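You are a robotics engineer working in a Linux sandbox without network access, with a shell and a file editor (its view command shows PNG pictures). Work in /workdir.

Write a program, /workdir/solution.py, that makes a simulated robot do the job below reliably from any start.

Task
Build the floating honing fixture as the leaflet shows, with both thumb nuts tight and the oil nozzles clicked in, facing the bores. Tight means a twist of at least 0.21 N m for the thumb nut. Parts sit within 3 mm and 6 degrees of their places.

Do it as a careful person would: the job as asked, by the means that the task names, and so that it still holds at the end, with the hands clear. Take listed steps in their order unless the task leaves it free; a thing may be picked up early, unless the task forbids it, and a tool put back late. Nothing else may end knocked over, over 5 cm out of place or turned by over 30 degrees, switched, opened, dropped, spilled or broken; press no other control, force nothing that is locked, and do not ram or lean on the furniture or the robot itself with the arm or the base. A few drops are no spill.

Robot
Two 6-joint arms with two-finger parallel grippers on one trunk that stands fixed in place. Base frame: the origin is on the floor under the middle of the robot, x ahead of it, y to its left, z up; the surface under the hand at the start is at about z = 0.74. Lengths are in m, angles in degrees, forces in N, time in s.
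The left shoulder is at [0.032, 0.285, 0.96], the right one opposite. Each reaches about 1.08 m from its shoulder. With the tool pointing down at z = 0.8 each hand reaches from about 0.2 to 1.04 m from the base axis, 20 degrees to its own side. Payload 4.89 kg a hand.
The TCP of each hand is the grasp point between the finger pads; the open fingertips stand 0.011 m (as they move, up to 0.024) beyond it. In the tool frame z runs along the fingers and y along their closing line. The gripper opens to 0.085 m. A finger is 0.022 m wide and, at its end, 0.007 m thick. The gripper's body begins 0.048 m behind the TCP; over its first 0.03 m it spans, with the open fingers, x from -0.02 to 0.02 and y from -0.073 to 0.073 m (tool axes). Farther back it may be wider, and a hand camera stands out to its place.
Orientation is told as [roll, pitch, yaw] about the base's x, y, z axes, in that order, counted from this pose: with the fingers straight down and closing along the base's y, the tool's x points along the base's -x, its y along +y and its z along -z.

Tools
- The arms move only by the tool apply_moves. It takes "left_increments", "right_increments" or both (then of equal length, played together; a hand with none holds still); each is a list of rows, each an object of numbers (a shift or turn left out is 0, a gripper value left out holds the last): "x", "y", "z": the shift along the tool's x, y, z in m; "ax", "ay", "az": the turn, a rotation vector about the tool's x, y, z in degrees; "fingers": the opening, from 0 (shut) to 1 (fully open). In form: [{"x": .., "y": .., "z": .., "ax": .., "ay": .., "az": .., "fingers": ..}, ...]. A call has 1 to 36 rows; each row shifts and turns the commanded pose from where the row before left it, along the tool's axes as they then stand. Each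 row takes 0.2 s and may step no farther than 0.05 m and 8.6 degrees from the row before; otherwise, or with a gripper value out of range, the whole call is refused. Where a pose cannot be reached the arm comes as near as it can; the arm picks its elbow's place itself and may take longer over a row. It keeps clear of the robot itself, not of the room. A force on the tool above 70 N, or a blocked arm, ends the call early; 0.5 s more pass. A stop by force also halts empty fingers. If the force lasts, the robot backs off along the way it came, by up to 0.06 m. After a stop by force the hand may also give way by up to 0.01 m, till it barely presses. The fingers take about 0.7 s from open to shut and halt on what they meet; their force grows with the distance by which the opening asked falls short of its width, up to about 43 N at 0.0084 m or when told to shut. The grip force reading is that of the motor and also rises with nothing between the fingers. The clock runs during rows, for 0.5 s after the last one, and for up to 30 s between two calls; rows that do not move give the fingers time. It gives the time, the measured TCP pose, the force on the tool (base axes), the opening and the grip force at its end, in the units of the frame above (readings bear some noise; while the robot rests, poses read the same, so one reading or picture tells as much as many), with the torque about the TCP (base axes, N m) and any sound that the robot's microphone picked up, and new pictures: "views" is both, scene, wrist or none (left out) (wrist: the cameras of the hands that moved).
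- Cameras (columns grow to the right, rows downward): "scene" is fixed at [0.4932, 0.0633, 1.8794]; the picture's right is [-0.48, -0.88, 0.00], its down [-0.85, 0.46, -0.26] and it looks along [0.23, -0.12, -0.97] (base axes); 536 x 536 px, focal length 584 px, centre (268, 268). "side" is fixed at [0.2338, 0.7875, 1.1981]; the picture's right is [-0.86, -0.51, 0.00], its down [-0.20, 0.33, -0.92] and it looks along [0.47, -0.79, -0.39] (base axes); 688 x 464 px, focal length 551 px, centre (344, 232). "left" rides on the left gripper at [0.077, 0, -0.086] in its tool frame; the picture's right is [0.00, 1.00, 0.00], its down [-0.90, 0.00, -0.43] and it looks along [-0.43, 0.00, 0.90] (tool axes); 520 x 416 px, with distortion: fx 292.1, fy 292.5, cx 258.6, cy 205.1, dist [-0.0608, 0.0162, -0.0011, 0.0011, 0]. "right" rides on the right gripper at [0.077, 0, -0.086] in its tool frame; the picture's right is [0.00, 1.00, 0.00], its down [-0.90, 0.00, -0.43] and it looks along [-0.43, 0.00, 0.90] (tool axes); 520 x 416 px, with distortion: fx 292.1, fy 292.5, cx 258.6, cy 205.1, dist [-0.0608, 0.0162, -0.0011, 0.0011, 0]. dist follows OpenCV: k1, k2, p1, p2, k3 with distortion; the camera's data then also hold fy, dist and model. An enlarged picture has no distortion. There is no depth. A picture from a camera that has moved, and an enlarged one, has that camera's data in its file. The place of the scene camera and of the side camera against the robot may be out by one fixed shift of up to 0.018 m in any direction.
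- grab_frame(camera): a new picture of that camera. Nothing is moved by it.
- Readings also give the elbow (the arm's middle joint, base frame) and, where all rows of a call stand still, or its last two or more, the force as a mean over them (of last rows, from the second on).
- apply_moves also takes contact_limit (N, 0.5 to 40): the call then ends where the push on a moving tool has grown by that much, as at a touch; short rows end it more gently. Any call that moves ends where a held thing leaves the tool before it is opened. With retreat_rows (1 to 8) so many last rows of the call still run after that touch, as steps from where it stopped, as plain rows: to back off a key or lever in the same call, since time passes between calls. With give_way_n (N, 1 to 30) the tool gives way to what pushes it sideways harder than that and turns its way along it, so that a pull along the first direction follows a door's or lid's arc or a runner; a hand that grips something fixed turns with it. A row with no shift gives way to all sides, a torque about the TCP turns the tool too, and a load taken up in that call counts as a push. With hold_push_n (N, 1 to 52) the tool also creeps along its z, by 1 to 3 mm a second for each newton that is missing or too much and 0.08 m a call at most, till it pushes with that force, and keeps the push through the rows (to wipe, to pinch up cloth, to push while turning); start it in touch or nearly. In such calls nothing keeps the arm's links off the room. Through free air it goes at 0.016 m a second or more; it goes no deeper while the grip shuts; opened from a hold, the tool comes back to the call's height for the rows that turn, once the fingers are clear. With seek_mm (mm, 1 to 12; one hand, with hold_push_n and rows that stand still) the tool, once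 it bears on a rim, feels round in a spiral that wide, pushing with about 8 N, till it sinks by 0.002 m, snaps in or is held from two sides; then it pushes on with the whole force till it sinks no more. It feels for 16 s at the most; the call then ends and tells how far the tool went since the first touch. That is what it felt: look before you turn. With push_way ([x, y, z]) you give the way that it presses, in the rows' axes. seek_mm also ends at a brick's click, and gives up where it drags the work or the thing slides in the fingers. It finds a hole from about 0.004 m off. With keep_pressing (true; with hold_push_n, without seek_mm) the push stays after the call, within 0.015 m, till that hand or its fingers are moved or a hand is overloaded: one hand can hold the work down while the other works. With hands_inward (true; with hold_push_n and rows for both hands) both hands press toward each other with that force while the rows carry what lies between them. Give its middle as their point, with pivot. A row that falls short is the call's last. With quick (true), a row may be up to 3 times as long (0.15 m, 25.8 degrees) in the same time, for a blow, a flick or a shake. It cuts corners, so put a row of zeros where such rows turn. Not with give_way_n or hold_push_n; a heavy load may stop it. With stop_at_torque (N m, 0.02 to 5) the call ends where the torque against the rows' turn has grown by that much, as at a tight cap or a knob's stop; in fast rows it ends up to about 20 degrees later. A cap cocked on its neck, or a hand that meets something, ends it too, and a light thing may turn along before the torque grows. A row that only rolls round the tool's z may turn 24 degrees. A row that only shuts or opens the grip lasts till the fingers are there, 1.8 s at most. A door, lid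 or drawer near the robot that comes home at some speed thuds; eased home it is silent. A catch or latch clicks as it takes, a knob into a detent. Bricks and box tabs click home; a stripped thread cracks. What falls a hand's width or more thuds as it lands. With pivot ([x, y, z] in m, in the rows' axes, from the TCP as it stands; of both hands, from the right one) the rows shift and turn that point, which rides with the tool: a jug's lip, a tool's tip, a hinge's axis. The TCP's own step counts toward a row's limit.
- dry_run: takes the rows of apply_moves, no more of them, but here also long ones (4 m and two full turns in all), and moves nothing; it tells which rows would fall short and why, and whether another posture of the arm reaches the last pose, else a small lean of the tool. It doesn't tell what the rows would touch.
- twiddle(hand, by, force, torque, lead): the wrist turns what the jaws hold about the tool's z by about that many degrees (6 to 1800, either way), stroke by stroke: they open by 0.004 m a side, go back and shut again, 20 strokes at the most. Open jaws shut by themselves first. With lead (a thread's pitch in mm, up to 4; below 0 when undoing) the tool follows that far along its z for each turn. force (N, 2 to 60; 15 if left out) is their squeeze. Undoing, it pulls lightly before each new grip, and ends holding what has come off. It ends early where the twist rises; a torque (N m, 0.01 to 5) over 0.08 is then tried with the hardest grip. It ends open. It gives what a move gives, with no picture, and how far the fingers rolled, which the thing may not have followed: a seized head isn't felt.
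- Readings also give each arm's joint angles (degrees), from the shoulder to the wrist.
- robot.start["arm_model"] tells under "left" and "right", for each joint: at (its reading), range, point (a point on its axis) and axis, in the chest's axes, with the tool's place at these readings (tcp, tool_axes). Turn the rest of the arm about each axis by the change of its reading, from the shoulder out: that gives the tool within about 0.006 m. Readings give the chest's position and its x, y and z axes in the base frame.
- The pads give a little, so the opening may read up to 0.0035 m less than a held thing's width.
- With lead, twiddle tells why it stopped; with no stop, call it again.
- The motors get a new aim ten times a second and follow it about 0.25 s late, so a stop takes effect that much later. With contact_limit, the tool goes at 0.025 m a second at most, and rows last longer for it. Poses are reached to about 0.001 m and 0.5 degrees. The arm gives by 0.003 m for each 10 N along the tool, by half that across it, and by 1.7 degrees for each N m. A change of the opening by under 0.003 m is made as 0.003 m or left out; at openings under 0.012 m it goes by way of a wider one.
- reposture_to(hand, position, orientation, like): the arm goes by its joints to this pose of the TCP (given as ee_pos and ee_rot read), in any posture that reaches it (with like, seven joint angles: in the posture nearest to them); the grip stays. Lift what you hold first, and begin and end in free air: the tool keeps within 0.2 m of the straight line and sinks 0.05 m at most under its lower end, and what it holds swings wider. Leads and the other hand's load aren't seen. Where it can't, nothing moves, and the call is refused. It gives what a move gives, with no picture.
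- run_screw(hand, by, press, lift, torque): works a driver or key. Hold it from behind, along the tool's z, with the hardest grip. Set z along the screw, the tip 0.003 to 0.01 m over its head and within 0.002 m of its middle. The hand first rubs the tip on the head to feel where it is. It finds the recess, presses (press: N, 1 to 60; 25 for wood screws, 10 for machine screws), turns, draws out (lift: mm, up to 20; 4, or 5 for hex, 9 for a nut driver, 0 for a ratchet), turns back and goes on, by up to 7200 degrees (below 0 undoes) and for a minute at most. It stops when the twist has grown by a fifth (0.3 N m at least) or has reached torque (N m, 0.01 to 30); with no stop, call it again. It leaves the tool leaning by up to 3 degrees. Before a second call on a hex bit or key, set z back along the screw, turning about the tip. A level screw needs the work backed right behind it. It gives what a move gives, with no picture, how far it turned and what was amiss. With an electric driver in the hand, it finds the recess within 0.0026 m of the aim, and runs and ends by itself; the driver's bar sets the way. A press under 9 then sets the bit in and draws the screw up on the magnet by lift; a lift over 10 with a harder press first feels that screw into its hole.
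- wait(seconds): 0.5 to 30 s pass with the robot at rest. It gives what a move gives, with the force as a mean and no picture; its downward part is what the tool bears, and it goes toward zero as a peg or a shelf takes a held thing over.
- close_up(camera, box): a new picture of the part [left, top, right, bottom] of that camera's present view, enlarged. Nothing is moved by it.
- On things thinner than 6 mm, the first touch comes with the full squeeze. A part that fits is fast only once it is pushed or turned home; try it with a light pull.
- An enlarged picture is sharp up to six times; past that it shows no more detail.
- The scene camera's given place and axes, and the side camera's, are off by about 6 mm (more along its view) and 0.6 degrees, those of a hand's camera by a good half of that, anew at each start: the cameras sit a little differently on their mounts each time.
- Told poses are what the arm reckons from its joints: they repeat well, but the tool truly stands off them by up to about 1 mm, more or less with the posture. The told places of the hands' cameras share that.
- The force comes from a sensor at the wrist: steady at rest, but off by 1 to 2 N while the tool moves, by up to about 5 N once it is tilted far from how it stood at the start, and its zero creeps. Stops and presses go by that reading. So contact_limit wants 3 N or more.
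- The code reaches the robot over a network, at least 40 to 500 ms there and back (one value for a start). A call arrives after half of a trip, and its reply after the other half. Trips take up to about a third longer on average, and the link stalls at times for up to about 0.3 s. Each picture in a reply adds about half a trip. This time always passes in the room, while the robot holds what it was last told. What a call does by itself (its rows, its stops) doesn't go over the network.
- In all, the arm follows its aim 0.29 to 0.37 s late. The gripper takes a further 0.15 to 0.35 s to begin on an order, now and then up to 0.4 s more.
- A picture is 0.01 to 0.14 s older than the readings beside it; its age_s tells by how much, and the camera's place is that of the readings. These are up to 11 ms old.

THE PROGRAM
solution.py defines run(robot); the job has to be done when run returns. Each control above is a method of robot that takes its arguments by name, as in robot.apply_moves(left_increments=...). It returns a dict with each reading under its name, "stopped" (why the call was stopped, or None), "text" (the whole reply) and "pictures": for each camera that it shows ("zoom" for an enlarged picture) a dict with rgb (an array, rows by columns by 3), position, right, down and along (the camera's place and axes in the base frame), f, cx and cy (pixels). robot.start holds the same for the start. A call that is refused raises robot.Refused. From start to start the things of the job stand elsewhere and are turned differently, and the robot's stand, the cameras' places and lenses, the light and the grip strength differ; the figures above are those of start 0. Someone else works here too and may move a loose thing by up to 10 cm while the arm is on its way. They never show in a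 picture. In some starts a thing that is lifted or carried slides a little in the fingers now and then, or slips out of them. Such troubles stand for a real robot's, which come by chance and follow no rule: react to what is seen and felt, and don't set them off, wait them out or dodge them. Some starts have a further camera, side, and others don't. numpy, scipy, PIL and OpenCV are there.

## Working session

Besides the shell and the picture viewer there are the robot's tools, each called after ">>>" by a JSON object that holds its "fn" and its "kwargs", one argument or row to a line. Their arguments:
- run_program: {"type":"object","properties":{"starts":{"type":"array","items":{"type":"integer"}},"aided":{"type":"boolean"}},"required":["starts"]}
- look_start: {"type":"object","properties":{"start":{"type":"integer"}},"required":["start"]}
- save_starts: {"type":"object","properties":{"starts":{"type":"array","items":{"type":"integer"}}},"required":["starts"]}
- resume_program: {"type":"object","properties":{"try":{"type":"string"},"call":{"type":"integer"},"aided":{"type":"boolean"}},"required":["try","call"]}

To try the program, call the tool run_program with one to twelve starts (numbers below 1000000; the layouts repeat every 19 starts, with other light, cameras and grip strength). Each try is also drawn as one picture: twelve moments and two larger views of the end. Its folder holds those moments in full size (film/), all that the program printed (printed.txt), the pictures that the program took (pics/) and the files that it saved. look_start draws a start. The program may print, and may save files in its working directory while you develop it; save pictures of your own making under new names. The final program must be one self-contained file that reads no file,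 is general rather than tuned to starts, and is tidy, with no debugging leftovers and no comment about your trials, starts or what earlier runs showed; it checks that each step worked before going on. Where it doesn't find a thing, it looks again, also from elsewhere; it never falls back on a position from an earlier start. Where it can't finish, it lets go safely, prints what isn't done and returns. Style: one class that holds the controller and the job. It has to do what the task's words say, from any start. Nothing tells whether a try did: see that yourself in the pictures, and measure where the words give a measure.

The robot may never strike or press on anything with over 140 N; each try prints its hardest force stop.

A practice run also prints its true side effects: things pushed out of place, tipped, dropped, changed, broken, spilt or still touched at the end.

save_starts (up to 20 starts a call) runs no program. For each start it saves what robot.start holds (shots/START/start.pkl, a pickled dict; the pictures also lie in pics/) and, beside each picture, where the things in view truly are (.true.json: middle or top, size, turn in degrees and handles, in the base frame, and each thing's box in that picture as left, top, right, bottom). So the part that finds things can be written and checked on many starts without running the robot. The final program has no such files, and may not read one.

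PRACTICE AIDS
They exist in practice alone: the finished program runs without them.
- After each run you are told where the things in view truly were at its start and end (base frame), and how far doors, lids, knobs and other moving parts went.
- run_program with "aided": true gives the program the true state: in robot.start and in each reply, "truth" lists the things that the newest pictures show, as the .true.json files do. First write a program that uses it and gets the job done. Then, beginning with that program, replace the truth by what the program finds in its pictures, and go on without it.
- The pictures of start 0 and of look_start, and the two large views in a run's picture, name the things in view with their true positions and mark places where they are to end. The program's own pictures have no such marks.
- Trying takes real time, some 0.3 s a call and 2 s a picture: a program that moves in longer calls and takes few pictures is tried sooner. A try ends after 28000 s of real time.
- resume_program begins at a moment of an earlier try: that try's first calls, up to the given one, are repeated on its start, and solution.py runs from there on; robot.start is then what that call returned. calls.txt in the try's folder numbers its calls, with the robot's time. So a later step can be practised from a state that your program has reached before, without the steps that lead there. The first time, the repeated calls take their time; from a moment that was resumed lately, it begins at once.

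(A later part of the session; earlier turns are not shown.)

```bash
cd /workdir && cat src/3_vision.py
```

```text
# ---------------------------------------------------------------------------------------------
# Pictures
# ---------------------------------------------------------------------------------------------


def told_pose(picture):
    pose = frame(1000 * np.asarray(picture["position"]))
    axes = np.column_stack([picture["right"], picture["down"], picture["along"]])
    pose[:3, :3] = Rotation.from_matrix(axes).as_matrix()
    return pose


def mosaic(tiles):
    """One picture from equally enlarged parts of a camera's view."""
    centre = np.max([(tile["cx"], tile["cy"]) for tile in tiles], axis=0)
    corners = np.rint([centre - (tile["cx"], tile["cy"]) for tile in tiles]).astype(int)
    height, width = tiles[0]["rgb"].shape[:2]
    rgb = np.zeros((corners[:, 1].max() + height, corners[:, 0].max() + width, 3), np.uint8)
    for tile, (left, top) in zip(tiles, corners):
        rgb[top:top + height, left:left + width] = tile["rgb"]
    return dict(tiles[0], rgb=rgb, cx=centre[0], cy=centre[1])


def chroma_of(rgb):
    """Log ratios red to green and green to blue: they change little with shade and exposure."""
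    logs = np.log(cv2.GaussianBlur(rgb.astype(np.float32), (0, 0), 0.8) + 4)
    return np.dstack([logs[..., 0] - logs[..., 1], logs[..., 1] - logs[..., 2]])


def wood_chroma(rgb):
    """The commonest warm chroma in a picture that shows much of the bench."""
    values = chroma_of(rgb)[rgb.max(2) < 250]
    values = values[values[:, 1] > np.percentile(values[:, 1], 90) - 0.1]
    return np.median(values, axis=0)


def colours_of(rgb, wood):
    """Colour flags for each pixel; glare may be either metal."""
    red, yellow = np.moveaxis(chroma_of(rgb) - wood, 2, 0)
    tests = [(red < -0.33) & (yellow < -0.36),
             (red > 0.3) & (red > 0.85 * yellow),
             (yellow > 0.14) | (yellow - red > 0.19),
             red + yellow < -0.24,
             (abs(red) < 0.12) & (abs(yellow) < 0.16)]
    glare = (rgb[..., 1] > 238) & (yellow - red > 0.03) | (rgb[..., 1] > 249)
    return (np.select(tests, [BLUE, ORANGE, BRASS, GREY, WOOD], OTHER) | BRASS * glare).astype(np.uint8)


def has_colour(view, points, colours):
    return pixel_values(view.colours, project(view, points), OTHER) & colours > 0


def view_of(picture, pose, wood, blockers=()):
    """A distortion-free picture, made ready for measuring. blockers are solids that hide things."""
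    logs = np.log(cv2.GaussianBlur(picture["rgb"].astype(np.float32), (0, 0), 0.6) + 12)
    mix = np.array([[0.33, 1.6, 0], [0.34, -1.6, 1.2], [0.33, 0, -1.2]], np.float32)
    return Record(pose=pose, f=picture["f"], centre=np.array([picture["cx"], picture["cy"]]) - 0.5,
                  tone=logs @ mix, colours=colours_of(picture["rgb"], wood), blockers=list(blockers), grains={})


def project(view, points):
    local = carry(inverse(view.pose), points)
    return view.centre + view.f * local[..., :2] / np.maximum(local[..., 2:], 1.0)


def in_picture(view, pixels, margin=1):
    height, width = view.colours.shape
    return ((pixels >= margin) & (pixels < (width - 1 - margin, height - 1 - margin))).all(-1)


def pixel_values(image, pixels, fill):
    column, row = np.moveaxis(np.rint(pixels).astype(int), -1, 0)
    inside = (column >= 0) & (row >= 0) & (column < image.shape[1]) & (row < image.shape[0])
    values = image[row * inside, column * inside]
    values[~inside] = fill
    return values


def pixel_size(view, point):
    return max(carry(inverse(view.pose), point)[2], 1.0) / view.f


def unhidden(points, eye, solids):
    """Which of the points are seen from the eye, past the solids."""
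    ways, lengths = unit(eye - points), np.minimum(norm(eye - points) - 25, 400)
    gone, seen = np.full(len(points), 1.0), np.ones(len(points), bool)
    for _ in range(24):
        open_rays = np.flatnonzero(seen & (gone < lengths))
        if not len(open_rays):
            break
        gaps = distance(solids, points[open_rays] + gone[open_rays, None] * ways[open_rays])
        seen[open_rays] = gaps > -0.6
        gone[open_rays] += np.maximum(gaps, 0) + 1.2
    return seen


def facing_edges(shape, pose, eye):
    """Points and tangents, in the base frame, of the edges and outlines that face the eye."""
    eye = carry(inverse(pose), eye)
    sight = unit(eye - shape.edges[:, :3])
    facing = np.maximum((sight * shape.edges[:, 6:9]).sum(1), (sight * shape.edges[:, 9:]).sum(1)) > 0.05
    edges = [shape.edges[facing]]
    for start, end, first, last in shape.rods:
        axis = unit(np.subtract(end, start))
        across = eye - start - np.dot(eye - start, axis) * axis
        if norm(across) > 1.3 * max(first, last):
            cosine = max(first, last) / norm(across)
            for side in (-1, 1):
                out = cosine * unit(across) + side * np.sqrt(1 - cosine ** 2) * np.cross(axis, unit(across))
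                edges.append(line(start + first * out, end + last * out, out, out, 1.5))
    edges = np.vstack(edges)
    return carry(pose, edges[:, :3]), edges[:, 3:6] @ pose[:3, :3].T


def facing_skin(shape, pose, eye):
    """Skin points that show their own colour, and not the mirrored table, with these colours."""
    points, normals = carry(pose, shape.skin[:, :3]), shape.skin[:, 3:6] @ pose[:3, :3].T
    sight = unit(eye - points)
    cosine = (sight * normals).sum(1)
    shown = (cosine > 0.3) & (2 * cosine * normals[:, 2] - sight[:, 2] > -0.2)
    return points[shown], shape.skin[shown, 6].astype(np.uint8)


def picture_normals(view, points, tangents):
    ways = unit(project(view, points + 0.1 * tangents) - project(view, points))
    return np.column_stack([-ways[:, 1], ways[:, 0]])


def grain_of(view, pixels):
    """Edge directions, as doubled angles, of the picture shrunk by about that many pixels."""
    level = max(0, round(2 * np.log2(pixels)))
    if level not in view.grains:
        scale = 2 ** (-level / 2)
        small = cv2.resize(view.tone, None, fx=scale, fy=scale, interpolation=cv2.INTER_AREA)
        du, dv = (cv2.Sobel(small, cv2.CV_32F, *order, scale=1 / 8) for order in ((1, 0), (0, 1)))
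        uu, uv, vv = (du * du).sum(2), (du * dv).sum(2), (dv * dv).sum(2)
        doubled = np.dstack([uu - vv, 2 * uv]) / (uu + vv + 0.08 ** 2)[..., None]
        view.grains[level] = cv2.GaussianBlur(doubled, (0, 0), 0.6), scale
    return view.grains[level]


def scan(shape, pose, shifts, view, blur):
    """How well the shape matches the picture at each shift of the pose, to within about blur."""
    eye = view.pose[:3, 3]
    centred = shifted(pose, shifts.mean(0))
    shifts = (shifts - shifts.mean(0))[:, None]
    points, tangents = (part[::1 + len(part) // 200] for part in facing_edges(shape, centred, eye))
    skin, colours = (part[::1 + len(part) // 100] for part in facing_skin(shape, centred, eye))
    if not len(points) or not len(skin):
        return np.zeros(len(shifts))
    nu, nv = picture_normals(view, points, tangents).T
    grain, scale = grain_of(view, blur / pixel_size(view, centred[:3, 3]))
    seen = pixel_values(grain, (project(view, points + shifts) + 0.5) * scale - 0.5, 0)
    lined_up = (seen[..., 0] * (nu * nu - nv * nv) + seen[..., 1] * 2 * nu * nv).mean(1)
    coloured = has_colour(view, skin + shifts, colours).mean(1)
    return np.maximum(lined_up, 0) * (0.15 + 0.85 * coloured)


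def visible_edges(shape, pose, view):
    points, tangents = facing_edges(shape, pose, view.pose[:3, 3])
    keep = in_picture(view, project(view, points), 3)
    keep[keep] = unhidden(points[keep], view.pose[:3, 3], placed(shape.solids, pose) + view.blockers)
    return carry(inverse(pose), points[keep]), tangents[keep] @ pose[:3, :3]


def edge_offsets(view, points, tangents, width):
    """For each model point: its picture normal, the pixels along it to the edges within about
    width pixels, and how much to trust that."""
    normals = picture_normals(view, points, tangents)
    step = max(0.5, width / 3)
    ticks = spread(2.5 * width + 3 * step, step)
    taps = (project(view, points)[:, None] + ticks[:, None] * normals[:, None]).astype(np.float32)
    sideways = (normals[:, None, ::-1] * (1, -1)).astype(np.float32)
    tone = sum(cv2.remap(view.tone, taps + k * sideways, None, cv2.INTER_LINEAR, borderMode=cv2.BORDER_REPLICATE)
               for k in (-1.5, 0, 1.5)) / 3
    slope = norm(tone[:, 2:] - tone[:, :-2]) / min(2 * step, 2.5)
    before, peak, after = slope[:, :-2], slope[:, 1:-1], slope[:, 2:]
    is_peak = (peak > before) & (peak >= after)
    places = ticks[2:-2] + step * is_peak * (after - before) / np.maximum(4 * peak - 2 * before - 2 * after, 1e-6)
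    weights = is_peak * peak ** 2 / (peak ** 2 + 0.06 ** 2) * np.exp(-0.5 * (places / width) ** 2)
    total = weights.sum(1)
    return normals, (weights * places).sum(1) / (total + 1e-9), total / (total + 0.25)


def fit(shape, pose, views, slack, blur=1.5, axes=None, mount_slack=None):
    """Moves the pose till the shape's edges lie on those in the views.

    slack tells how far it may be off, along and about the axes (its own if left out). With
    mount_slack, one common error of the views' cameras is fitted as well, and taken out of them.
    """
    axes = (pose if axes is None else axes)[:3, :3]
    stiffness = 1 / np.concatenate([slack, mount_slack or [1e-4] * 6]) ** 2
    start, pivot, cameras = pose, carry(pose, shape.middle), [view.pose for view in views]
    finest = [max(0.9 * pixel_size(view, pivot), 0.15) for view in views]
    change = np.zeros(12)
    for stage, width in enumerate(np.geomspace(blur, min(*finest, blur), 6)):
        if stage % 3 == 0:
            models = [visible_edges(shape, pose, view) for view in views]
        for _ in range(3):
            matrix, pull = np.diag(stiffness), -stiffness * change
            for view, (points, tangents), fine in zip(views, models, finest):
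                if len(points):
                    points, tangents = carry(pose, points), tangents @ pose[:3, :3].T
                    pixels = max(width, fine) / pixel_size(view, pivot)
                    normals, offsets, trust = edge_offsets(view, points, tangents, pixels)
                    local = carry(inverse(view.pose), points)
                    depth = local[:, 2:]
                    sight = np.hstack([normals, -(normals * local[:, :2]).sum(1)[:, None] / depth]) * view.f / depth
                    push = sight @ view.pose[:3, :3].T @ axes
                    arm = (points - carry(pose, shape.middle)) @ axes
                    rates = np.hstack([push, np.radians(np.cross(arm, push)),
                                       -sight, -np.radians(np.cross(local, sight))])
                    weighted = rates.T * trust / (2 * pixels) ** 2
                    matrix += weighted @ rates
                    pull += 1.4 * weighted @ offsets
            change += np.linalg.solve(matrix, pull)
            pose = shifted(turned_about(start, axes @ change[3:6], pivot), axes @ change[:3])
            if mount_slack:
                for view, camera in zip(views, cameras):
                    view.pose = camera @ frame(change[6:9], change[9:])
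    return Record(pose=pose, mount=frame(change[6:9], change[9:]), **judge(shape, pose, views))


def judge(shape, pose, views):
    """The shares of the visible edges and skin that the views bear out, and of the edges in sight."""
    trusts, matches, facing = [[0.0]], [[False]], 1
    for view in views:
        eye = view.pose[:3, 3]
        points, tangents = visible_edges(shape, pose, view)
        facing += len(facing_edges(shape, pose, eye)[0])
        if len(points):
            width = max(0.7, 0.2 / pixel_size(view, pose[:3, 3]))
            trusts.append(edge_offsets(view, carry(pose, points), tangents @ pose[:3, :3].T, width)[2])
        skin, colours = facing_skin(shape, pose, eye)
        keep = in_picture(view, project(view, skin)) & unhidden(skin, eye, placed(shape.solids, pose) + view.blockers)
        matches.append(has_colour(view, skin[keep], colours[keep]))
    trusts = np.concatenate(trusts)
    support, colour = np.mean(trusts) / 0.8, np.mean(np.concatenate(matches))
    return dict(support=support, colour=colour, sight=len(trusts) / facing, merit=support * (0.3 + 0.7 * colour))


def search(shape, poses, shifts, view, blur, slack, tries=2, axes=None):
    """Scans the poses at all shifts and fits the most promising ones; gives the fits, best first."""
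    if not len(shifts):
        return []
    scores = np.zeros((len(poses), len(shifts)))
    cell = max(60, 0.2 * norm(view.pose[:3, 3] - shifts.mean(0) - poses[0][:3, 3]))
    cells = np.unique((shifts - shifts.min(0)) // cell, axis=0, return_inverse=True)[1]
    for index in range(cells.max() + 1):
        scores[:, cells == index] = [scan(shape, pose, shifts[cells == index], view, blur) for pose in poses]
    fits, least = [], 0.35 * scores.max()
    while len(fits) < tries and scores.max() > least:
        which, where = np.unravel_index(scores.argmax(), scores.shape)
        fits.append(fit(shape, shifted(poses[which], shifts[where]), [view], slack, blur, axes))
        alike = [norm(turn_of(inverse(poses[which]) @ pose)) < 20 for pose in poses]
        scores[np.ix_(alike, norm(shifts - shifts[where]) < 4 * blur)] = 0
    return sorted(fits, key=lambda result: -result.merit)


def spots_of(view, colour, area, radius, least):
    """The points of the area around which the colour has at least that share."""
    size = 1 + 2 * int(radius / pixel_size(view, area.mean(0)))
    shares = cv2.blur((view.colours & colour > 0).astype(np.float32), (size, size))
    return area[pixel_values(shares, project(view, area), 0) > least]


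def blank(view, cloud, shape):
    """Wipes a shape's colours from the view where its cloud lies, so that they are not found twice."""
    pixels = project(view, cloud)
    column, row = np.rint(pixels[in_picture(view, pixels)]).astype(int).T
    mask = np.zeros_like(view.colours)
    mask[row, column] = np.bitwise_or.reduce(shape.skin[:, 6].astype(np.uint8))
    size = 1 + 2 * int(1.5 / pixel_size(view, cloud.mean(0)))
    view.colours &= ~cv2.dilate(mask, np.ones((size, size)))


def turn_to_marks(shape, pose, view):
    """Turns a round part about its axis till its tabs or marks match."""
    marks = Record(edges=shape.marks, rods=(), solids=shape.solids)
    width = max(0.8, 0.3 / pixel_size(view, pose[:3, 3]))
    angles, scores = np.arange(0, 180, 1.5), []
    for angle in angles:
        points, tangents = facing_edges(marks, pose @ spin(Z, angle), view.pose[:3, 3])
        trust = edge_offsets(view, points, tangents, width)[2]
        radial = abs((unit(points - pose[:3, 3] - shape.height * pose[:3, 2]) * tangents).sum(1)) > 0.7
        scores.append(np.mean(trust[radial]) * np.mean(trust))
    return pose @ spin(Z, angles[np.argmax(scores)])


def turn_to_spout(pose, view):
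    """Turns a nozzle, seen from beyond its head, till its spout matches."""
    angles = spread(40, 0.5)
    shares = np.array([has_colour(view, carry(pose @ spin(Z, angle), SHAPES["nozzle"].spout), ORANGE).mean()
                       for angle in angles])
    return pose @ spin(Z, np.median(angles[shares >= 0.85 * shares.max()]))


def laid(shape, pose, anchor):
    """The pose moved so that the anchor is over the origin and the shape rests on z = 0."""
    return shifted(pose, -carry(pose, anchor) * (1, 1, 0) - carry(pose, shape.cloud)[:, 2].min() * Z)


def resting_poses(kind, tumbled=False):
    """The ways in which a part lies on a flat top, or may lie there after a fall."""
    shape = SHAPES[kind]
    if kind == "nozzle":
        return [laid(shape, spin(Z, yaw) @ side, 83 * Z) for side in NOZZLE_SIDES for yaw in range(0, 360, 6)]
    if kind == "bridge":
        return [spin(Z, yaw) for yaw in range(0, 180, 4)]
    poses = [np.eye(4)]
    if tumbled:
        poses += [spin(X, 180)] * (kind in ONE_WAY_UP)
        poses += [spin(Z, yaw) @ spin(X, 90) for yaw in range(0, 360 if kind in ONE_WAY_UP else 180, 12)]
    return [laid(shape, pose, shape.middle) for pose in poses]


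def find_parts(kind, view, area, tumbled=False):
    """Fits of all that looks like a part of this kind on the area, a set of points 2 mm apart."""
    shape = SHAPES[kind]
    if kind == "bridge":
        spots = spots_of(view, BLUE, area + 12 * Z, 45, 0.3) - 12 * Z
        spots = spots[((spots[:, :2] - area[0, :2]) % 4 == 0).all(1)]
        return search(shape, resting_poses(kind), spots, view, 5.0, [8, 8, 12, 12, 15, 5], 3)
    if kind == "nozzle":
        spots = spots_of(view, ORANGE, area + 8 * Z, 5, 0.7) - 8 * Z
        return search(shape, resting_poses(kind), spots, view, 3.0, [5, 5, 5, 6, 6, 12], 6)
    lift = shape.height / 2 * Z
    spots = spots_of(view, shape.colour, area + lift, shape.radius, 0.15) - lift
    return search(shape, resting_poses(kind, tumbled), spots, view, 2.0, [3, 3, 2, 4, 4, 4], 6)


def find_plate(view, table):
    area = grid(range(480, 1100, 5), range(-450, 451, 5), (table + PLATE_HEIGHT,))
    return search(SHAPES["plate"], [spin(Z, yaw) for yaw in spread(60, 4)], spots_of(view, GREY, area, 50, 0.6),
                  view, 5.0, [8, 8, 15, 0.5, 0.5, 4], 3)
```

```bash
cd /workdir && cat src/4_planning.py
```

```text
# ---------------------------------------------------------------------------------------------
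# What the arms and hands can do
# ---------------------------------------------------------------------------------------------

HANDS = ("left", "right")
FULL_OPENING = 85.3
DOWN = spin(Y, 180)
UPPER_ARM, FOREARM, WRIST_OFFSET, WRIST_LINK, HAND_LENGTH = 425.0, 392.0, 134.0, 100.0, 242.0
LONGEST_STRETCH, WIDEST_ROLL = 812.0, 169.0
BELLY = np.vstack([-46 * Z, 24 * spokes(6) - 40 * Z, 42 * spokes(10) - 22 * Z])
MAP_CORNER, MAP_SIZE = np.array([200, -900]), (1800, 1200)


def tip_reach(width):
    """How far the fingertips stand beyond the TCP; they swing on links."""
    return np.sqrt(57.5 ** 2 - (width / 2 - 5.7) ** 2) - 33


def hand_solids(width, opening):
    """The fingers, as they sweep from an opening to a width, and the rest of the hand."""
    tip, inner, outer = tip_reach(width), width / 2, opening / 2
    sides = [np.eye(4), spin(Z, 180)]
    fingers = [box((-11, inner, tip - 8), (11, outer + 7.5, tip), side) for side in sides]
    fingers += [box((-11, inner, tip - 46), (11, outer + 14.5, tip_reach(opening) - 7), side) for side in sides]
    body = [box((-20, inner, -60), (20, outer + 35, tip - 42), side) for side in sides]
    body += [box((-20, -75, -105), (20, 75, -48)), tube(0, 42, -HAND_LENGTH - 50, -100),
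             box((-52, -20, -124), (-28, 20, -85)), box((30, -22, -125), (106, 22, -86))]
    return fingers, body


@lru_cache(maxsize=None)
def hand_clouds(width, opening):
    fingers, body = hand_solids(width, opening)
    return shell(fingers, 4.0), shell(body, 14.0)


def posture(shoulder, tool):
    """How the arm stands for a tool pose: its swivel, its stretch, the last joint's roll, its joints."""
    wrist = tool[:3, 3] - HAND_LENGTH * tool[:3, 2]
    offset = np.sign(shoulder[1]) * WRIST_OFFSET
    radius = max(norm((wrist - shoulder)[:2]), WRIST_OFFSET)
    swivel = heading(wrist - shoulder) + np.degrees(np.arcsin(offset / radius))
    normal = spin(Z, swivel)[:3, 1]
    link = unit(np.cross(tool[:3, 2], normal))
    knuckle = wrist - WRIST_LINK * link
    reach = knuckle + offset * normal - shoulder
    stretch = norm(reach)
    ahead = (UPPER_ARM ** 2 - FOREARM ** 2 + stretch ** 2) / (2 * stretch)
    aloft = np.sqrt(max(UPPER_ARM ** 2 - ahead ** 2, 0))
    elbow = shoulder + (ahead * reach + aloft * np.cross(reach, normal)) / stretch
    roll = np.degrees(np.arctan2(link @ tool[:3, 1], -link @ tool[:3, 0]))
    return Record(swivel=swivel, stretch=stretch, roll=roll, joints=np.array([elbow, shoulder + reach, knuckle, wrist]))


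def arm_cloud(arm):
    """The undersides of the forearm and the wrist."""
    elbow, cuff, knuckle, wrist = arm.joints
    spans = [(elbow, cuff, 16), (cuff, knuckle, 6), (knuckle + 0.5 * (knuckle - wrist), wrist, 7)]
    return (np.vstack([np.linspace(*span) for span in spans])[:, None] + BELLY).reshape(-1, 3)


def strain(shoulder, tool):
    """A cost for the posture of the arm; infinite where the arm cannot or should not stand so."""
    arm = posture(shoulder, tool)
    if not 300 < arm.stretch < LONGEST_STRETCH or abs(arm.roll) > WIDEST_ROLL or arm.joints[1:, 0].min() < 270:
        return np.inf
    return (max(arm.stretch - 720, 0) / 60) ** 2 + (max(arm.stretch - 798, 0) / 5) ** 2 + (arm.roll / 125) ** 6


def within_reach(shoulder, tool):
    """The tool pose, drawn in toward the shoulder as far as the arm needs."""
    for _ in range(30):
        arm = posture(shoulder, tool)
        excess = arm.stretch - LONGEST_STRETCH - 1
        if excess < 0:
            break
        tool = shifted(tool, -(excess + 0.5) * spin(Z, arm.swivel)[:3, 0])
    return tool


def arc(shoulder, start, goal):
    """Poses from start to goal that turn the way which keeps the last joint within its range."""
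    leans = [swing(-Z, pose[:3, 2]) for pose in (start, goal)]
    yaws = [heading((frame(turn=-lean) @ pose)[:3, 1]) - 90 for lean, pose in zip(leans, (start, goal))]
    first, last = posture(shoulder, start), posture(shoulder, goal)
    turn = last.swivel - first.swivel - last.roll + first.roll
    turn += wrapped(yaws[1] - yaws[0] - turn)
    count = 2 + int(max(norm(goal[:3, 3] - start[:3, 3]) / 30, (abs(turn) + norm(leans[1] - leans[0])) / 7.5))
    return [frame(at, lean) @ spin(Z, yaw) @ DOWN for at, lean, yaw in zip(
        np.linspace(start[:3, 3], goal[:3, 3], count), np.linspace(*leans, count),
        np.linspace(yaws[0], yaws[0] + turn, count))]


def map_cells(points):
    return points[..., :2] - MAP_CORNER


def relief(things, table):
    """Height maps, a millimetre a cell, of the things on the table, widened by three margins."""
    heights = np.full(MAP_SIZE, table, np.float32)
    for thing in things:
        cloud = cloud_of(thing)
        column, row = np.clip(np.rint(map_cells(cloud)).astype(int), 0, np.subtract(MAP_SIZE[::-1], 1)).T
        np.maximum.at(heights, (row, column), cloud[:, 2].astype(np.float32))
    tight = cv2.dilate(heights, np.ones((3, 3)))
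    easy = cv2.dilate(tight, cv2.getStructuringElement(cv2.MORPH_ELLIPSE, (5, 5)))
    return Record(tight=tight, easy=easy, wide=cv2.dilate(easy, cv2.getStructuringElement(cv2.MORPH_ELLIPSE, (13, 13))))


def heights_over(heights, points):
    return points[:, 2] - pixel_values(heights, map_cells(points), 0)


def clear_way(shoulder, way, load, heights):
    """The way, raised in gentle slopes where the load (a cloud in the tool frame) or the arm needs it."""
    for _ in range(2):
        way = [within_reach(shoulder, pose) for pose in way]
        clouds = [np.vstack([carry(pose, load), arm_cloud(posture(shoulder, pose))]) for pose in way]
        needs = [pose[2, 3] + 22 - heights_over(heights, cloud).min() for pose, cloud in zip(way, clouds)]
        apart = abs(np.arange(len(way)) - np.arange(len(way))[:, None])
        levels = np.max(needs - 16 * np.maximum(apart - 2, 0), axis=1)
        way = [shifted(pose, max(0, level - pose[2, 3]) * Z) for pose, level in zip(way, levels)]
    return [within_reach(shoulder, pose) for pose in way]


def hands_clear(between, width, other_width):
    """Whether a second hand, at a pose in the first one's frame, can come and go along its axis."""
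    solids = sum(hand_solids(width, width + 20), [])
    cloud = np.vstack(hand_clouds(other_width, other_width + 20))
    return all(distance(solids, carry(between, cloud - back * Z)).min() > 5 for back in (0, 40))


def access(shoulder, tool, width, ground, lift=40):
    """The cost of bringing the fingers down by lift to a tool pose, round a width, and their opening."""
    cost = max(strain(shoulder, tool), strain(shoulder, shifted(tool, lift * Z)))
    if cost < np.inf:
        for gap, heights, penalty in ((7, ground.easy, 0), (4.5, ground.easy, 0.7), (2.5, ground.tight, 4)):
            fingers, body = (carry(tool, cloud) for cloud in hand_clouds(width, width + 2 * gap))
            if heights_over(heights, fingers).min() > 0.3 and heights_over(ground.wide, body).min() > 4:
                room = heights_over(ground.wide, arm_cloud(posture(shoulder, tool))).min()
                return (cost + penalty + (room < 25) if room > 8 else np.inf), width + 2 * gap
    return np.inf, FULL_OPENING


# ---------------------------------------------------------------------------------------------
# Grips: tool poses in a part's frame. Grips with the same key differ only by the part's symmetry.
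# ---------------------------------------------------------------------------------------------

TILTS = (0, 10, 20, 30, 40, 50, -10, -20)
SYMMETRY = {"float ring": 180, "nest": 180, "bridge": 180, "nozzle": 360}
GRIP_HEIGHTS = {"guide sleeve": (3, 13.3), "float ring": (2,), "nest": (3,), "bushing": (3, 9.8),
                "spacer": (22, 30), "thumb nut": (7,)}


def grip_at(key, seat, azimuth, tilt, low, width, cost=0.0, slant=0, up=None):
    """The hand leans by tilt about its closing line, and by slant across it. The tips' lowest corner
    is at height low on the seat's z axis, or as far beside it as centres the pads. up is the way of
    the part that is to point upward when it is set down, if that is not as it lay."""
    tool, side = spin(Y, 180 + tilt), 1 if tilt >= 0 else -1
    corner = carry(tool, (-11 * side, 0, tip_reach(width))) - side * 11 * max(0, 1 - abs(tilt) / 45) * X
    low += (width / 2 + 10) * np.sin(np.radians(abs(slant)))
    pose = seat @ spin(Z, azimuth) @ turned_about(shifted(tool, low * Z - corner), slant * X, 7 * Z)
    cost += abs(tilt) / 15 + (tilt / 30) ** 2 + (tilt < 0) + (slant / 2.5) ** 2
    return Record(key=(*key, slant), pose=pose, width=width, up=up, cost=cost)


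@lru_cache(maxsize=None)
def dragging_grips():
    """Grips anywhere along the bridge; they need not bear its weight."""
    return [grip_at((tilt, y, end), spin(Z, end) @ frame(y * Y), 90, tilt, 1.3, 48, slant=slant)
            for end, y, tilt, slant in product((0, 180), spread(96, 16), TILTS, (0, 5, -5))]


@lru_cache(maxsize=None)
def standing_grips(kind):
    """Grips from above on a part that is the right way up."""
    if kind == "bridge":
        return [grip_at((tilt, y), spin(Z, end) @ frame(y * Y), 90, tilt, 2, 48, abs(y) / 12)
                for end, y, tilt in product((0, 180), (0, 12, -12, 24, -24, 36, -36), TILTS)]
    if kind == "nozzle":
        return [grip_at((tilt, azimuth), np.eye(4), azimuth, tilt, 69, 16)
                for azimuth, tilt in product((0, 180), (0, 10, 20, -10, -20))]
    shape = SHAPES[kind]
    return [grip_at((tilt, low, azimuth % SYMMETRY.get(kind, 15)), np.eye(4), azimuth, tilt, low, 2 * shape.radius,
                    max(0, 12 - shape.height + low) / 6)
            for azimuth, tilt, low in product(range(0, 360, 15), TILTS, GRIP_HEIGHTS[kind])]


def upright(pose):
    return pose[2, 2] > 0.7


def lying_frame(pose, at, way):
    """The frame at a point of a part with x along a way of the part, y level and z upward."""
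    seat, side = frame(at), unit(np.cross(pose[2, :3], way))
    seat[:3, :3] = np.column_stack([way, side, np.cross(way, side)])
    return seat


def lying_nozzle_grips(pose):
    """Grips on the stem; where there is no room for them, one on the spout."""
    grips = []
    for end, tilt in product((0, 180), TILTS):
        for at, slant in product((22, 30, 38, 46, 54, 62), (0, 6, -6, 10, -10)):
            stem = lying_frame(pose, at * Z, Z) @ frame(-7 * Z)
            grips.append(grip_at(("stem", tilt, at, end), stem, end, tilt, 1.3, 14, abs(at - 38) / 15, slant))
        if tilt <= 30 and abs(pose[2, 0]) < 0.4:
            spout = lying_frame(pose, (20, 0, 81), unit(X - pose[2, 0] * pose[2, :3])) @ frame(-4 * Z)
            if np.dot((spout @ spin(Z, end))[:3, 0], X) * tilt >= 0 or tilt == 10:
                grips.append(grip_at(("spout", tilt, end), spout, end, tilt, 1.3, 8, 25))
    return grips


def tumbled_grips(kind, pose):
    """Grips on a round part that has fallen over. The steep ones bring it a quarter turn nearer to
    upright; the others, which cost more, only shift it."""
    shape, width = SHAPES[kind], 2 * SHAPES[kind].radius
    if pose[2, 2] < -0.7:
        seat, azimuths = frame(shape.height * Z, 180 * X), range(0, 360, 15)
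        grips = [grip_at((tilt, azimuth), seat, azimuth, tilt, 2, width, 20) for azimuth, tilt in product(azimuths, TILTS)]
        return grips + [grip_at(("turn", tilt, azimuth), seat, azimuth, tilt, 2, width,
                                up=np.sign(tilt) * (seat @ spin(Z, azimuth))[:3, 0])
                        for azimuth, tilt in product(azimuths, (50, -40))]
    seat = lying_frame(pose, shape.middle, Z)
    grips = [grip_at((tilt, end), seat, end, tilt, -min(8, shape.radius - 2), width, 20)
             for end, tilt in product((0, 180), TILTS)]
    seat = spin(Z, heading(pose[2, :3])) @ frame(-max(0, 15.5 - shape.radius) * X)
    return grips + [grip_at(("turn", tilt), seat, end, tilt, max(2, shape.height / 2 - 9), width, up=Z)
                    for end, tilt in ((0, 50), (180, -40))]


def grips_of(kind, pose):
    if upright(pose) or kind == "bridge":
        return standing_grips(kind)
    return lying_nozzle_grips(pose) if kind == "nozzle" else tumbled_grips(kind, pose)


def grip_options(shoulder, grips, pose, ground, lift=40, turn_cost=lambda tool: 0.0):
    """For each key of the grips, the cheapest one that the arm can make on a part at this pose."""
    options = {}
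    for grip in grips:
        tool = pose @ grip.pose
        cost = grip.cost + turn_cost(tool)
        if tool[2, 2] < -0.55 and (grip.key not in options or cost < options[grip.key].cost):
            effort, opening = access(shoulder, tool, grip.width, ground, lift)
            if cost + effort < (options[grip.key].cost if grip.key in options else np.inf):
                options[grip.key] = Record(cost=cost + effort, tool=tool, opening=opening, grip=grip)
    return options


# ---------------------------------------------------------------------------------------------
# What is on the table. A thing is a Record of kind, pose and whether it is loose.
# ---------------------------------------------------------------------------------------------

PART_COUNTS = {"bridge": 1, "nozzle": 2, "float ring": 2, "guide sleeve": 2, "nest": 2, "bushing": 2,
               "thumb nut": 2, "spacer": 2}


def solids_of(things):
    return [solid for thing in things for solid in placed(SHAPES[thing.kind].solids, thing.pose)]


def cloud_of(thing):
    return carry(thing.pose, SHAPES[thing.kind].cloud)


def centre_of(thing):
    return carry(thing.pose, SHAPES[thing.kind].middle)


def near(things, point, reach):
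    return [thing for thing in things if norm(centre_of(thing) - point) < reach + SHAPES[thing.kind].extent]


def without(things, *dropped):
    return [thing for thing in things if not any(thing is other for other in dropped)]


def lies_on(upper, lower):
    """Whether the lower thing could not be lifted without the upper one."""
    solids, cloud = solids_of([lower]), cloud_of(upper)[::3]
    cloud = cloud[distance(solids, cloud) > 1.5]
    return sum((distance(solids, cloud - drop * Z) < -0.5).sum() for drop in (6, 12, 24, 48, 64, 80)) > 12


def floor_at(plate, point):
    """The height of the flat top under a point: the plate's or the table's."""
    x, y, _ = carry(inverse(plate.pose), point)
    return plate.pose[2, 3] - (0 if -45 < x < 70 and abs(y) < 125 else PLATE_HEIGHT)


def lies_flat(part, height):
    return abs(cloud_of(part) - carry(levelled(part.kind, part.pose, height), SHAPES[part.kind].cloud)).max() < 3.5


def lacking(things, kind):
    return PART_COUNTS[kind] - sum(thing.kind == kind for thing in things)


def work_area(table, step):
    return grid(range(420, 1200, step), range(-700, 701, step), (table,))


def find_surroundings(view, plate):
    """The bridge's rest, the nozzles' holder and the leaflet, as far as the view shows them."""
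    table, yaw = plate.pose[2, 3] - PLATE_HEIGHT, heading(plate.pose[:3, 0])
    area = work_area(table, 6)
    boards = search(SHAPES["leaflet"], [spin(Z, yaw + turn) for turn in spread(15, 3)], area[area[:, 0] > 850],
                    view, 7.0, [10, 10, 1, 0.5, 3, 4])
    things = [Record(kind="leaflet", pose=board.pose @ frame(-4 * X), loose=False)
              for board in boards[:1] if board.merit > 0.4]
    for kind, radius in (("rest", 20), ("holder", 12)):
        area = work_area(table, 4)
        area = area[heights_over(relief([plate] + things, table).wide, area) > -1]
        fits = search(SHAPES[kind], [spin(Z, yaw)], spots_of(view, GREY, area, radius, 0.6), view, 5.0,
                      [8, 8, 1, 0.3, 0.3, 4], 3)
        things += [Record(kind=kind, pose=found.pose, loose=False) for found in fits[:1] if found.merit > 0.35]
    return things


def find_loose_parts(view, known, table, doubts=()):
    """The parts in a view that the known things do not account for. doubts are earlier finds that a
    closer look did not bear out; what has twice been doubted is passed over."""
    things, hand = list(known), view.blockers
    area = work_area(table, 2)
    area[:, 2] -= heights_over(relief([thing for thing in known if not thing.loose], table).tight, area)
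    area = area[in_picture(view, project(view, area))]
    for board in (thing for thing in known if thing.kind == "leaflet"):
        behind, beside = carry(inverse(board.pose), area)[:, :2].T
        area = area[(behind < -10) | (abs(beside) > 220)]
    for tumbled, kind in product((False, True), PART_COUNTS):
        if not lacking(things, kind) or not len(area) or tumbled and kind in ("bridge", "nozzle"):
            continue
        shape = SHAPES[kind]
        view.blockers = hand + solids_of(thing for thing in things if thing.kind in ("bridge", "leaflet"))
        for found in find_parts(kind, view, area, tumbled):
            lowest = carry(found.pose, shape.cloud)[:, 2].min()
            centre = carry(found.pose, shape.middle)
            ray, floor = centre - view.pose[:3, 3], floor_at(known[0], centre) if kind == "nozzle" else table
            part = Record(kind=kind, pose=shifted(found.pose, ray * max(0, floor - lowest) / ray[2]), loose=True, moves=0)
            shared = np.mean(distance(solids_of(near(things, centre_of(part), 120)), cloud_of(part)) < 1)
            doubt = 0.17 * (tumbled or lowest > table + 8)
            merit = judge(shape, found.pose, [view])["merit"]
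            doubted = sum(old.kind == kind and norm(centre_of(old) - centre_of(part)) < 10 for old in doubts)
            if lacking(things, kind) and merit > 0.48 + doubt and found.sight > 0.3 and shared < 0.3 and doubted < 2:
                things.append(part)
                blank(view, cloud_of(part), shape)
    return things[len(known):]


# ---------------------------------------------------------------------------------------------
# The leaflet's steps. depth: how far a part goes in after it meets the work. rest: how far above
# its seat it may come to rest when it has gone in.
# ---------------------------------------------------------------------------------------------


def step_of(x, y, z, depth, rest=3.0, yaw=0):
    return Record(places=[frame((x, side, z), yaw * Z) for side in sorted({y, -y})], depth=depth, rest=rest)


STEPS = {
    "guide sleeve": step_of(0, BORE_Y, -12, depth=12),
    "float ring": step_of(0, BORE_Y, 0, depth=7),
    "nest": step_of(0, BORE_Y, 12, depth=4),
    "bushing": step_of(0, BORE_Y, 22, depth=8),
    "spacer": step_of(0, STUD_Y, 0, depth=STUD_HEIGHT, rest=5.0),
    "bridge": step_of(0, 0, 43, depth=STUD_HEIGHT - 43),
    "thumb nut": step_of(0, STUD_Y, 55, depth=STUD_HEIGHT - 55, rest=9.3),
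    "nozzle": step_of(NOZZLE_X, BORE_Y, -10, depth=10, rest=7.7, yaw=180),
}


def twins(kind, pose):
    """The poses in which a part looks as it does in this one."""
    return [pose @ spin(Z, turn) for turn in range(0, 360, SYMMETRY.get(kind, 15))]


def levelled(kind, pose, height, up=None):
    """The part as it would lie on a flat top at that height: with the least turn, or that way up."""
    shape, now = SHAPES[kind], pose[2, :3]
    if up is None:
        ups = [side[2, :3] for side in NOZZLE_SIDES] if kind == "nozzle" else [Z, -Z, unit(now * (1, 1, 0))]
        up = max(ups, key=now.dot)
    pose = turned_about(pose, swing(pose[:3, :3] @ up, Z), carry(pose, shape.middle))
    return shifted(pose, (height - carry(pose, shape.cloud)[:, 2].min()) * Z)


def turned_to_match(kind, pose, view):
    """The pose, turned about the part's axis as its tabs, marks or spout show."""
    shape, eye = SHAPES[kind], carry(inverse(pose), view.pose[:3, 3])
    if kind == "nozzle" and eye[2] > 92 + 2 * abs(eye[1]):
        return turn_to_spout(pose, view)
    if kind in ("float ring", "nest") and upright(pose):
        return fit(shape, turn_to_marks(shape, pose, view), [view], [1, 1, 0.5, 1, 1, 3], 0.6).pose
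    return frame(pose[:3, 3], swing(Z, pose[:3, 2])) if upright(pose) and kind not in SYMMETRY else pose
```

```bash
cd /workdir && sed -n 1,330p src/5_job.py
```

```text
# ---------------------------------------------------------------------------------------------
# The controller and the job. A step that goes wrong raises RuntimeError and is tried again.
# ---------------------------------------------------------------------------------------------

HOVER = 60.0
TABLE_GUESS = 740.0
NUT_TORQUE, NUT_PITCH = 0.3, 1.25
TRIES = 7


def plan_of(cost, hand, part, pick, place=None, drag=None):
    """What to do next with a part: bring it to a place, drag it that way, or else set it aside."""
    return Record(cost=cost, hand=hand, part=part, pick=pick, place=place, drag=drag)


class FixtureBuilder:
    def __init__(self, robot):
        self.robot = robot
        self.readings = dict(robot.start)
        self.lenses = robot.start["pictures"]
        self.shoulders = {hand: self.shoulder_of(hand) for hand in HANDS}
        self.mounts = {hand: inverse(self.tool(hand)) @ told_pose(self.lenses[hand]) for hand in HANDS}
        self.corrections = {camera: np.eye(4) for camera in self.lenses}
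        self.woods = {camera: wood_chroma(picture["rgb"]) for camera, picture in self.lenses.items()}
        self.holds = dict.fromkeys(HANDS)
        self.plate = None
        self.plate_poses = {}
        self.things = []
        self.doubts = []
        self.table = TABLE_GUESS

    # ---- Moving -------------------------------------------------------------------------------

    def shoulder_of(self, hand):
        points = self.readings["arm_model"][hand]["point"]
        local = np.array([points[0][0], points[0][1], points[1][2]])
        return 1000 * (self.readings["chest position"] + local @ np.array(self.readings["chest axes"]))

    def tool(self, hand):
        pose = frame(1000 * np.array(self.readings[hand + "_ee_pos"]))
        pose[:3, :3] = Rotation.from_euler("xyz", self.readings[hand + "_ee_rot"], degrees=True).as_matrix()
        return pose @ DOWN

    def opening(self, hand):
        return 1000 * self.readings[hand + "_opening"]

    def call(self, control, **arguments):
        """Runs a control of the robot, notes its readings and sees that nothing has left the fingers."""
        try:
            self.readings.update(getattr(self.robot, control)(**arguments))
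        except self.robot.Refused as refusal:
            raise RuntimeError(f"{control} was refused: {refusal}") from refusal
        for hand, hold in self.holds.items():
            if hold and self.opening(hand) < hold.width - 6:
                self.holds[hand] = None
                raise RuntimeError(f"the {hold.part.kind} has slipped out of the {hand} hand")
        return self.readings["stopped"]

    def play(self, hand, rows, **options):
        """Plays rows till they end or are stopped; tells why they were stopped."""
        for first in range(0, len(rows), 36):
            stopped = self.call("apply_moves", **{hand + "_increments": rows[first:first + 36]}, **options)
            if stopped:
                return stopped
        return None

    def move(self, hand, *goals, stride=32.0, **options):
        rows, pose = [], self.tool(hand)
        for goal in goals:
            way = inverse(pose) @ goal
            count = int(max(norm(way[:3, 3]) / stride, norm(turn_of(way)) / 8.3)) + 1
            turn = turn_of(way) / count
            for index in range(count):
                shift = way[:3, 3] @ frame(turn=index * turn)[:3, :3] / count / 1000
                rows.append(dict(zip(("x", "y", "z", "ax", "ay", "az"), map(float, (*shift, *turn)))))
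            pose = goal
        return self.play(hand, rows, **options)

    def miss(self, hand, goal):
        """How far the tool is off a pose, a degree counting as two millimetres."""
        way = inverse(self.tool(hand)) @ goal
        return max(norm(way[:3, 3]), 2 * norm(turn_of(way)))

    def reach(self, hand, *goals, within=3.0, **options):
        """Moves through free air and sees that the last pose is reached."""
        stopped = self.move(hand, *goals, **options)
        for _ in range(2):
            if not stopped and self.miss(hand, goals[-1]) > within:
                stopped = self.move(hand, goals[-1], **options)
        if stopped or self.miss(hand, goals[-1]) > 6:
            raise RuntimeError(f"the {hand} hand did not get through: {stopped or 'out of reach'}")

    def rise(self, hand, height):
        self.reach(hand, within_reach(self.shoulders[hand], shifted(self.tool(hand), height * Z)), stride=15)

    def set_opening(self, hand, opening):
        if abs(self.opening(hand) - opening) > 2:
            self.play(hand, [{"fingers": float(np.clip(opening / FULL_OPENING, 0, 1))}])

    def travel(self, hand, goal):
        """Up, across and down to a pose, with the hand, its load and the arm clear of all things."""
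        shoulder, hold, start = self.shoulders[hand], self.holds[hand], self.tool(hand)
        if self.miss(hand, goal) < 2:
            return
        if not self.holds[self.other(hand)]:
            self.park(self.other(hand))
        clouds = hand_clouds(hold.width, hold.width) if hold else hand_clouds(0, FULL_OPENING)
        load = np.vstack([*clouds, carry(hold.grip, SHAPES[hold.part.kind].cloud[::5])] if hold else clouds)
        way = clear_way(shoulder, arc(shoulder, start, goal), load, self.ground().wide)
        if way[0][2, 3] > start[2, 3] + 3:
            self.reach(hand, way[0], within=6, stride=20)
        self.reach(hand, *way[1:], stride=45)
        goal = within_reach(shoulder, goal)
        if self.miss(hand, goal) > 3:
            self.reach(hand, goal, stride=20, contact_limit=12)

    @staticmethod
    def other(hand):
        return HANDS[hand == "left"]

    def park(self, hand):
        """Takes a hand to its own side, out of the other's way and out of the scene camera's."""
        shoulder, start = self.shoulders[hand], self.tool(hand)
        goal = frame(shoulder + (300, 130 * np.sign(shoulder[1]), 40)) @ DOWN
        if self.miss(hand, goal) > 20:
            way = [within_reach(shoulder, shifted(pose, max(0, self.table + 190 - pose[2, 3]) * Z))
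                   for pose in arc(shoulder, start, goal)]
            self.reach(hand, way[0], within=6, stride=20)
            self.reach(hand, *way[1:], within=6, stride=45)

    # ---- Looking ------------------------------------------------------------------------------

    def ground(self, *ignored):
        held = [hold.part for hold in self.holds.values() if hold]
        return relief(without(self.things, *ignored, *held), self.table)

    def close_up(self, camera, box_of_pixels):
        return self.robot.close_up(camera=camera, box=[int(edge) for edge in box_of_pixels])["pictures"]["zoom"]

    def scene_view(self):
        for hand in HANDS:
            self.park(hand)
        height, width = self.lenses["scene"]["rgb"].shape[:2]
        size = np.array([width, height]) // 3 + 2
        corners = product(*(np.linspace(0, end, 3).astype(int) for end in (width, height) - size))
        picture = mosaic([self.close_up("scene", (*corner, *(corner + size))) for corner in corners])
        return view_of(picture, told_pose(picture) @ self.corrections["scene"], self.woods["scene"])

    def hand_view(self, hand, points=None):
        """A view from a hand's camera, enlarged to the given points."""
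        lens, tool = self.lenses[hand], self.tool(hand)
        size = np.array(lens["rgb"].shape[1::-1])
        low, span = np.zeros(2), size
        if points is not None:
            camera = Record(pose=tool @ self.mounts[hand], f=lens["f"], centre=np.array([lens["cx"], lens["cy"]]))
            pixels = np.clip(project(camera, points), 0, size)
            span = size * np.clip(((np.ptp(pixels, axis=0) + 30) / size).max(), 0.2, 1)
            low = np.clip((pixels.min(0) + pixels.max(0) - span) / 2, 0, size - span)
        picture = self.close_up(hand, (*low, *(low + span)))
        opening = self.holds[hand].width if self.holds[hand] else self.opening(hand)
        fingers, body = hand_solids(opening, opening)
        return view_of(picture, told_pose(picture) @ self.corrections[hand], self.woods[hand],
                       placed(fingers + body[:3], tool))

    def look_down_at(self, hand, point, roll, offset):
        """A view with the hand upright, rolled against its arm, and the point at that offset from it."""
        shoulder = self.shoulders[hand]
        tool = frame(point, (posture(shoulder, frame(point) @ DOWN).swivel - roll) * Z) @ DOWN
        self.travel(hand, within_reach(shoulder, tool @ frame(-np.array(offset))))
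        self.set_opening(hand, FULL_OPENING)
        return self.hand_view(hand)

    def touch_plate(self, hand):
        """The height at which this hand's fingertips meet the plate."""
        ground, shoulder = self.ground(), self.shoulders[hand]
        spots = carry(self.plate.pose, grid((-30, 30), spread(75, 15)))
        yaw = heading(self.plate.pose[:3, 0])
        tools = [frame(spot + (tip_reach(0) + 2) * Z, yaw * Z) @ DOWN for spot in spots]
        tool = min(tools, key=lambda pose: access(shoulder, pose, 0, ground)[0] + 0.004 * abs(pose[1, 3] - spots[:, 1].mean()))
        self.travel(hand, shifted(tool, 25 * Z))
        self.set_opening(hand, 0)
        self.reach(hand, shifted(tool, 8 * Z), contact_limit=6)
        if not self.move(hand, shifted(tool, -14 * Z), stride=1.2, contact_limit=4):
            raise RuntimeError("the fingers did not meet the plate")
        height = self.tool(hand)[2, 3] - tip_reach(0)
        self.rise(hand, 30)
        return height

    def calibrate(self, hand):
        """Finds how the hand's camera sits, and where the plate is for this arm, from several views."""
        shape, views = SHAPES["plate"], []
        for roll, offset in ((-120, (20, 0, 150)), (0, (40, 90, 210)), (0, (40, -90, 210)), (120, (10, 0, 130))):
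            views.append(self.look_down_at(hand, carry(self.plate.pose, 12 * X), roll, offset))
            views[-1].blockers += solids_of(thing for thing in self.things if thing.loose)
        fits = [search(shape, [self.plate.pose], grid(spread(40, 2), spread(40, 2)), view, 3.0,
                       [5, 5, 20, 0.01, 0.01, 2], 1)[0] for view in views]
        self.move_world(frame(np.mean([found.pose[:3, 3] for found in fits], axis=0),
                              np.mean([heading(found.pose[:3, 0]) for found in fits]) * Z))
        pose = self.plate.pose.copy()
        pose[2, 3] = self.touch_plate(hand)
        result = fit(shape, pose, views, [5, 5, 0.01, 0.01, 0.01, 2], 4.0, mount_slack=[4, 4, 4, 0.6, 0.6, 0.6])
        if result.support < 0.6:
            raise RuntimeError(f"the {hand} camera does not show the plate clearly")
        self.corrections[hand] = self.corrections[hand] @ result.mount
        self.plate_poses[hand] = result.pose
        self.move_world(result.pose)

    def move_world(self, plate_pose):
        """Takes everything known along with a better measure of the plate."""
        change = plate_pose @ inverse(self.plate.pose)
        for thing in self.things:
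            thing.pose = change @ thing.pose
        camera = told_pose(self.lenses["scene"])
        self.corrections["scene"] = inverse(camera) @ change @ camera @ self.corrections["scene"]
        self.table = plate_pose[2, 3] - PLATE_HEIGHT

    def get_bearings(self):
        view = self.scene_view()
        plates = find_plate(view, self.table)
        if not plates or plates[0].merit < 0.5:
            raise RuntimeError("the base plate is not to be seen")
        found = plates[0].pose
        pose = frame((*found[:2, 3], self.table + PLATE_HEIGHT), heading(found[:3, 0]) * Z)
        change = pose @ inverse(found)
        view.pose = change @ view.pose
        fit(SHAPES["plate"], pose, [view], [0.01] * 6, 2.0, mount_slack=[5, 5, 5, 0.3, 0.3, 0.3])
        self.corrections["scene"] = inverse(told_pose(self.lenses["scene"])) @ view.pose
        self.plate = Record(kind="plate", pose=pose, loose=False)
        self.things = [self.plate] + find_surroundings(view, self.plate)
        self.things += find_loose_parts(view, self.things, self.table)
        for hand in HANDS:
            self.calibrate(hand)
        self.look_around()

    def survey(self):
        view = self.scene_view()
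        self.things = [thing for thing in self.things if not thing.loose]
        self.things += find_loose_parts(view, self.things, self.table, self.doubts)
        self.look_around()

    def covers(self):
        """The bridge, if it lies on top of something that it may hide."""
        return [part for part in self.loose("bridge") if not lies_flat(part, self.table) and not part.moves]

    def look_around(self):
        """Looks with the hands' cameras for the parts that the scene camera does not show."""
        for hand, (x, y) in product(HANDS, ((780, 60), (780, 330), (620, 480), (520, 160))):
            if any(lacking(self.things, kind) for kind in PART_COUNTS) and not self.covers():
                view = self.look_down_at(hand, (x, np.sign(self.shoulders[hand][1]) * y, self.table), 0, (10, 0, 220))
                self.things += find_loose_parts(view, self.things, self.table)

    def part_view(self, hand, part):
        reach = SHAPES[part.kind].extent + 8
        view = self.hand_view(hand, np.vstack([centre_of(part) + reach * spokes(8), cloud_of(part)[::7]]))
        view.blockers += solids_of(near(without(self.things, part), centre_of(part), 60))
        return view

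    def inspect(self, hand, part):
        """Measures a loose part closely with the hand's camera."""
        shape, view = SHAPES[part.kind], self.part_view(hand, part)
        lowest = cloud_of(part)[:, 2].min()
        turns, lifts = (0,), (0,)
        if part.kind in ("bridge", "nozzle") or lowest > self.table + 3:
            lifts = [lift for lift in spread(15, 3) if lowest + lift > self.table - 4]
        if not upright(part.pose):
            turns = (0, -4, 4)
        poses = [turned_about(part.pose, turn * Z, centre_of(part)) for turn in turns]
        fits = search(shape, poses, grid(spread(14, 2), spread(14, 2), lifts), view, 2.0, [3, 3, 4, 6, 6, 6])
        if not fits or fits[0].merit < 0.45:
            self.doubts.append(Record(kind=part.kind, pose=part.pose))
            raise RuntimeError(f"the {part.kind} is not where it was seen")
        part.pose = fits[0].pose
        floor = floor_at(self.plate, centre_of(part))
        flat = fit(shape, levelled(part.kind, part.pose, floor), [view], [3, 3, 0.05, 0.05, 0.05, 2], 2.5, np.eye(4))
        if lies_flat(part, floor) or flat.merit > fits[0].merit - 0.12:
            part.pose = levelled(part.kind, turned_to_match(part.kind, flat.pose, view), floor)
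        else:
            part.pose = turned_to_match(part.kind, part.pose, view)

    def inspect_seat(self, hand, part, place):
        """Sees that a part, which has just been let go, sits at its place."""
        shape, seat = SHAPES[part.kind], self.plate_poses[hand] @ place
        part.pose = seat
        view = self.part_view(hand, part)
        found = fit(shape, seat, [view], [2, 2, 1.5, 2, 2, 1], 2.0)
        part.pose = turned_to_match(part.kind, found.pose, view)
        way = inverse(seat) @ part.pose
        turn = wrapped(heading(way[:3, 0]), SYMMETRY.get(part.kind, 1))
        if found.merit < 0.45 or norm(way[:3, 3] * (1, 1, 0.8)) > 2.8 or np.hypot(turn, angle_between(way[:3, 2], Z)) > 5:
            raise RuntimeError(f"the {part.kind} does not sit right")
        part.pose, part.loose, part.place = self.plate.pose @ place, False, place

    def inspect_hold(self, hand, watcher=None):
        """Measures how the part sits in the fingers, as it may have slid; the other hand may watch."""
        hold, tool = self.holds[hand], self.tool(hand)
        shape, pose = SHAPES[hold.part.kind], tool @ hold.grip
        view = self.hand_view(watcher or hand, carry(pose, shape.cloud[::7]))
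        if watcher:
            view.blockers += placed(sum(hand_solids(hold.width, hold.width), []), tool)
        pads = carry(tool, (tip_reach(hold.width) - 5) * Z)
        poses = [turned_about(pose, turn * tool[:3, 1], pads) for turn in spread(16, 4)]
        shifts = grid(spread(9, 1.5), spread(3, 1.5), spread(9, 1.5)) @ tool[:3, :3].T
        roll = 10 if hold.part.kind == "nozzle" else 1.5
        fits = [fit(shape, pose, [view], [1, 1, 0.3, roll / 3, 1.5, 2], 1.0, tool)]
        fits += search(shape, poses, shifts, view, 1.5, [3, 2, 3, roll, 6, 3], 2, tool)
        best = max(fits, key=lambda found: found.merit + 0.05 * (found is fits[0]))
        if best.merit < 0.4:
            raise RuntimeError(f"the {hold.part.kind} sits askew in the {hand} hand")
        hold.grip = inverse(tool) @ (turned_to_match("nozzle", best.pose, view) if hold.part.kind == "nozzle" else best.pose)

    def inspect_plate(self, hand):
        """Measures the plate anew for this arm as it now stands."""
        view, hold = self.hand_view(hand), self.holds[hand]
        view.blockers += placed(SHAPES[hold.part.kind].solids, self.tool(hand) @ hold.grip)
        view.blockers += solids_of(near(without(self.things, self.plate, hold.part), self.plate.pose[:3, 3], 140))
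        found = fit(SHAPES["plate"], self.plate_poses[hand], [view], [0.8, 0.8, 0.01, 0.01, 0.01, 0.1], 1.2)
        return found.pose if found.support > 0.5 else self.plate_poses[hand]

    # ---- Planning -----------------------------------------------------------------------------

    def pick_options(self, hand, part, ground):
        tool = self.tool(hand)

        def turn_cost(pose):
            way = inverse(tool) @ shifted(pose, HOVER * Z)
            return min(norm(way[:3, 3]) / 30 + np.arccos(np.clip((np.trace(way) - 2) / 2, -1, 1)), 0.8)

        return grip_options(self.shoulders[hand], grips_of(part.kind, part.pose), part.pose, ground, 40, turn_cost)
```

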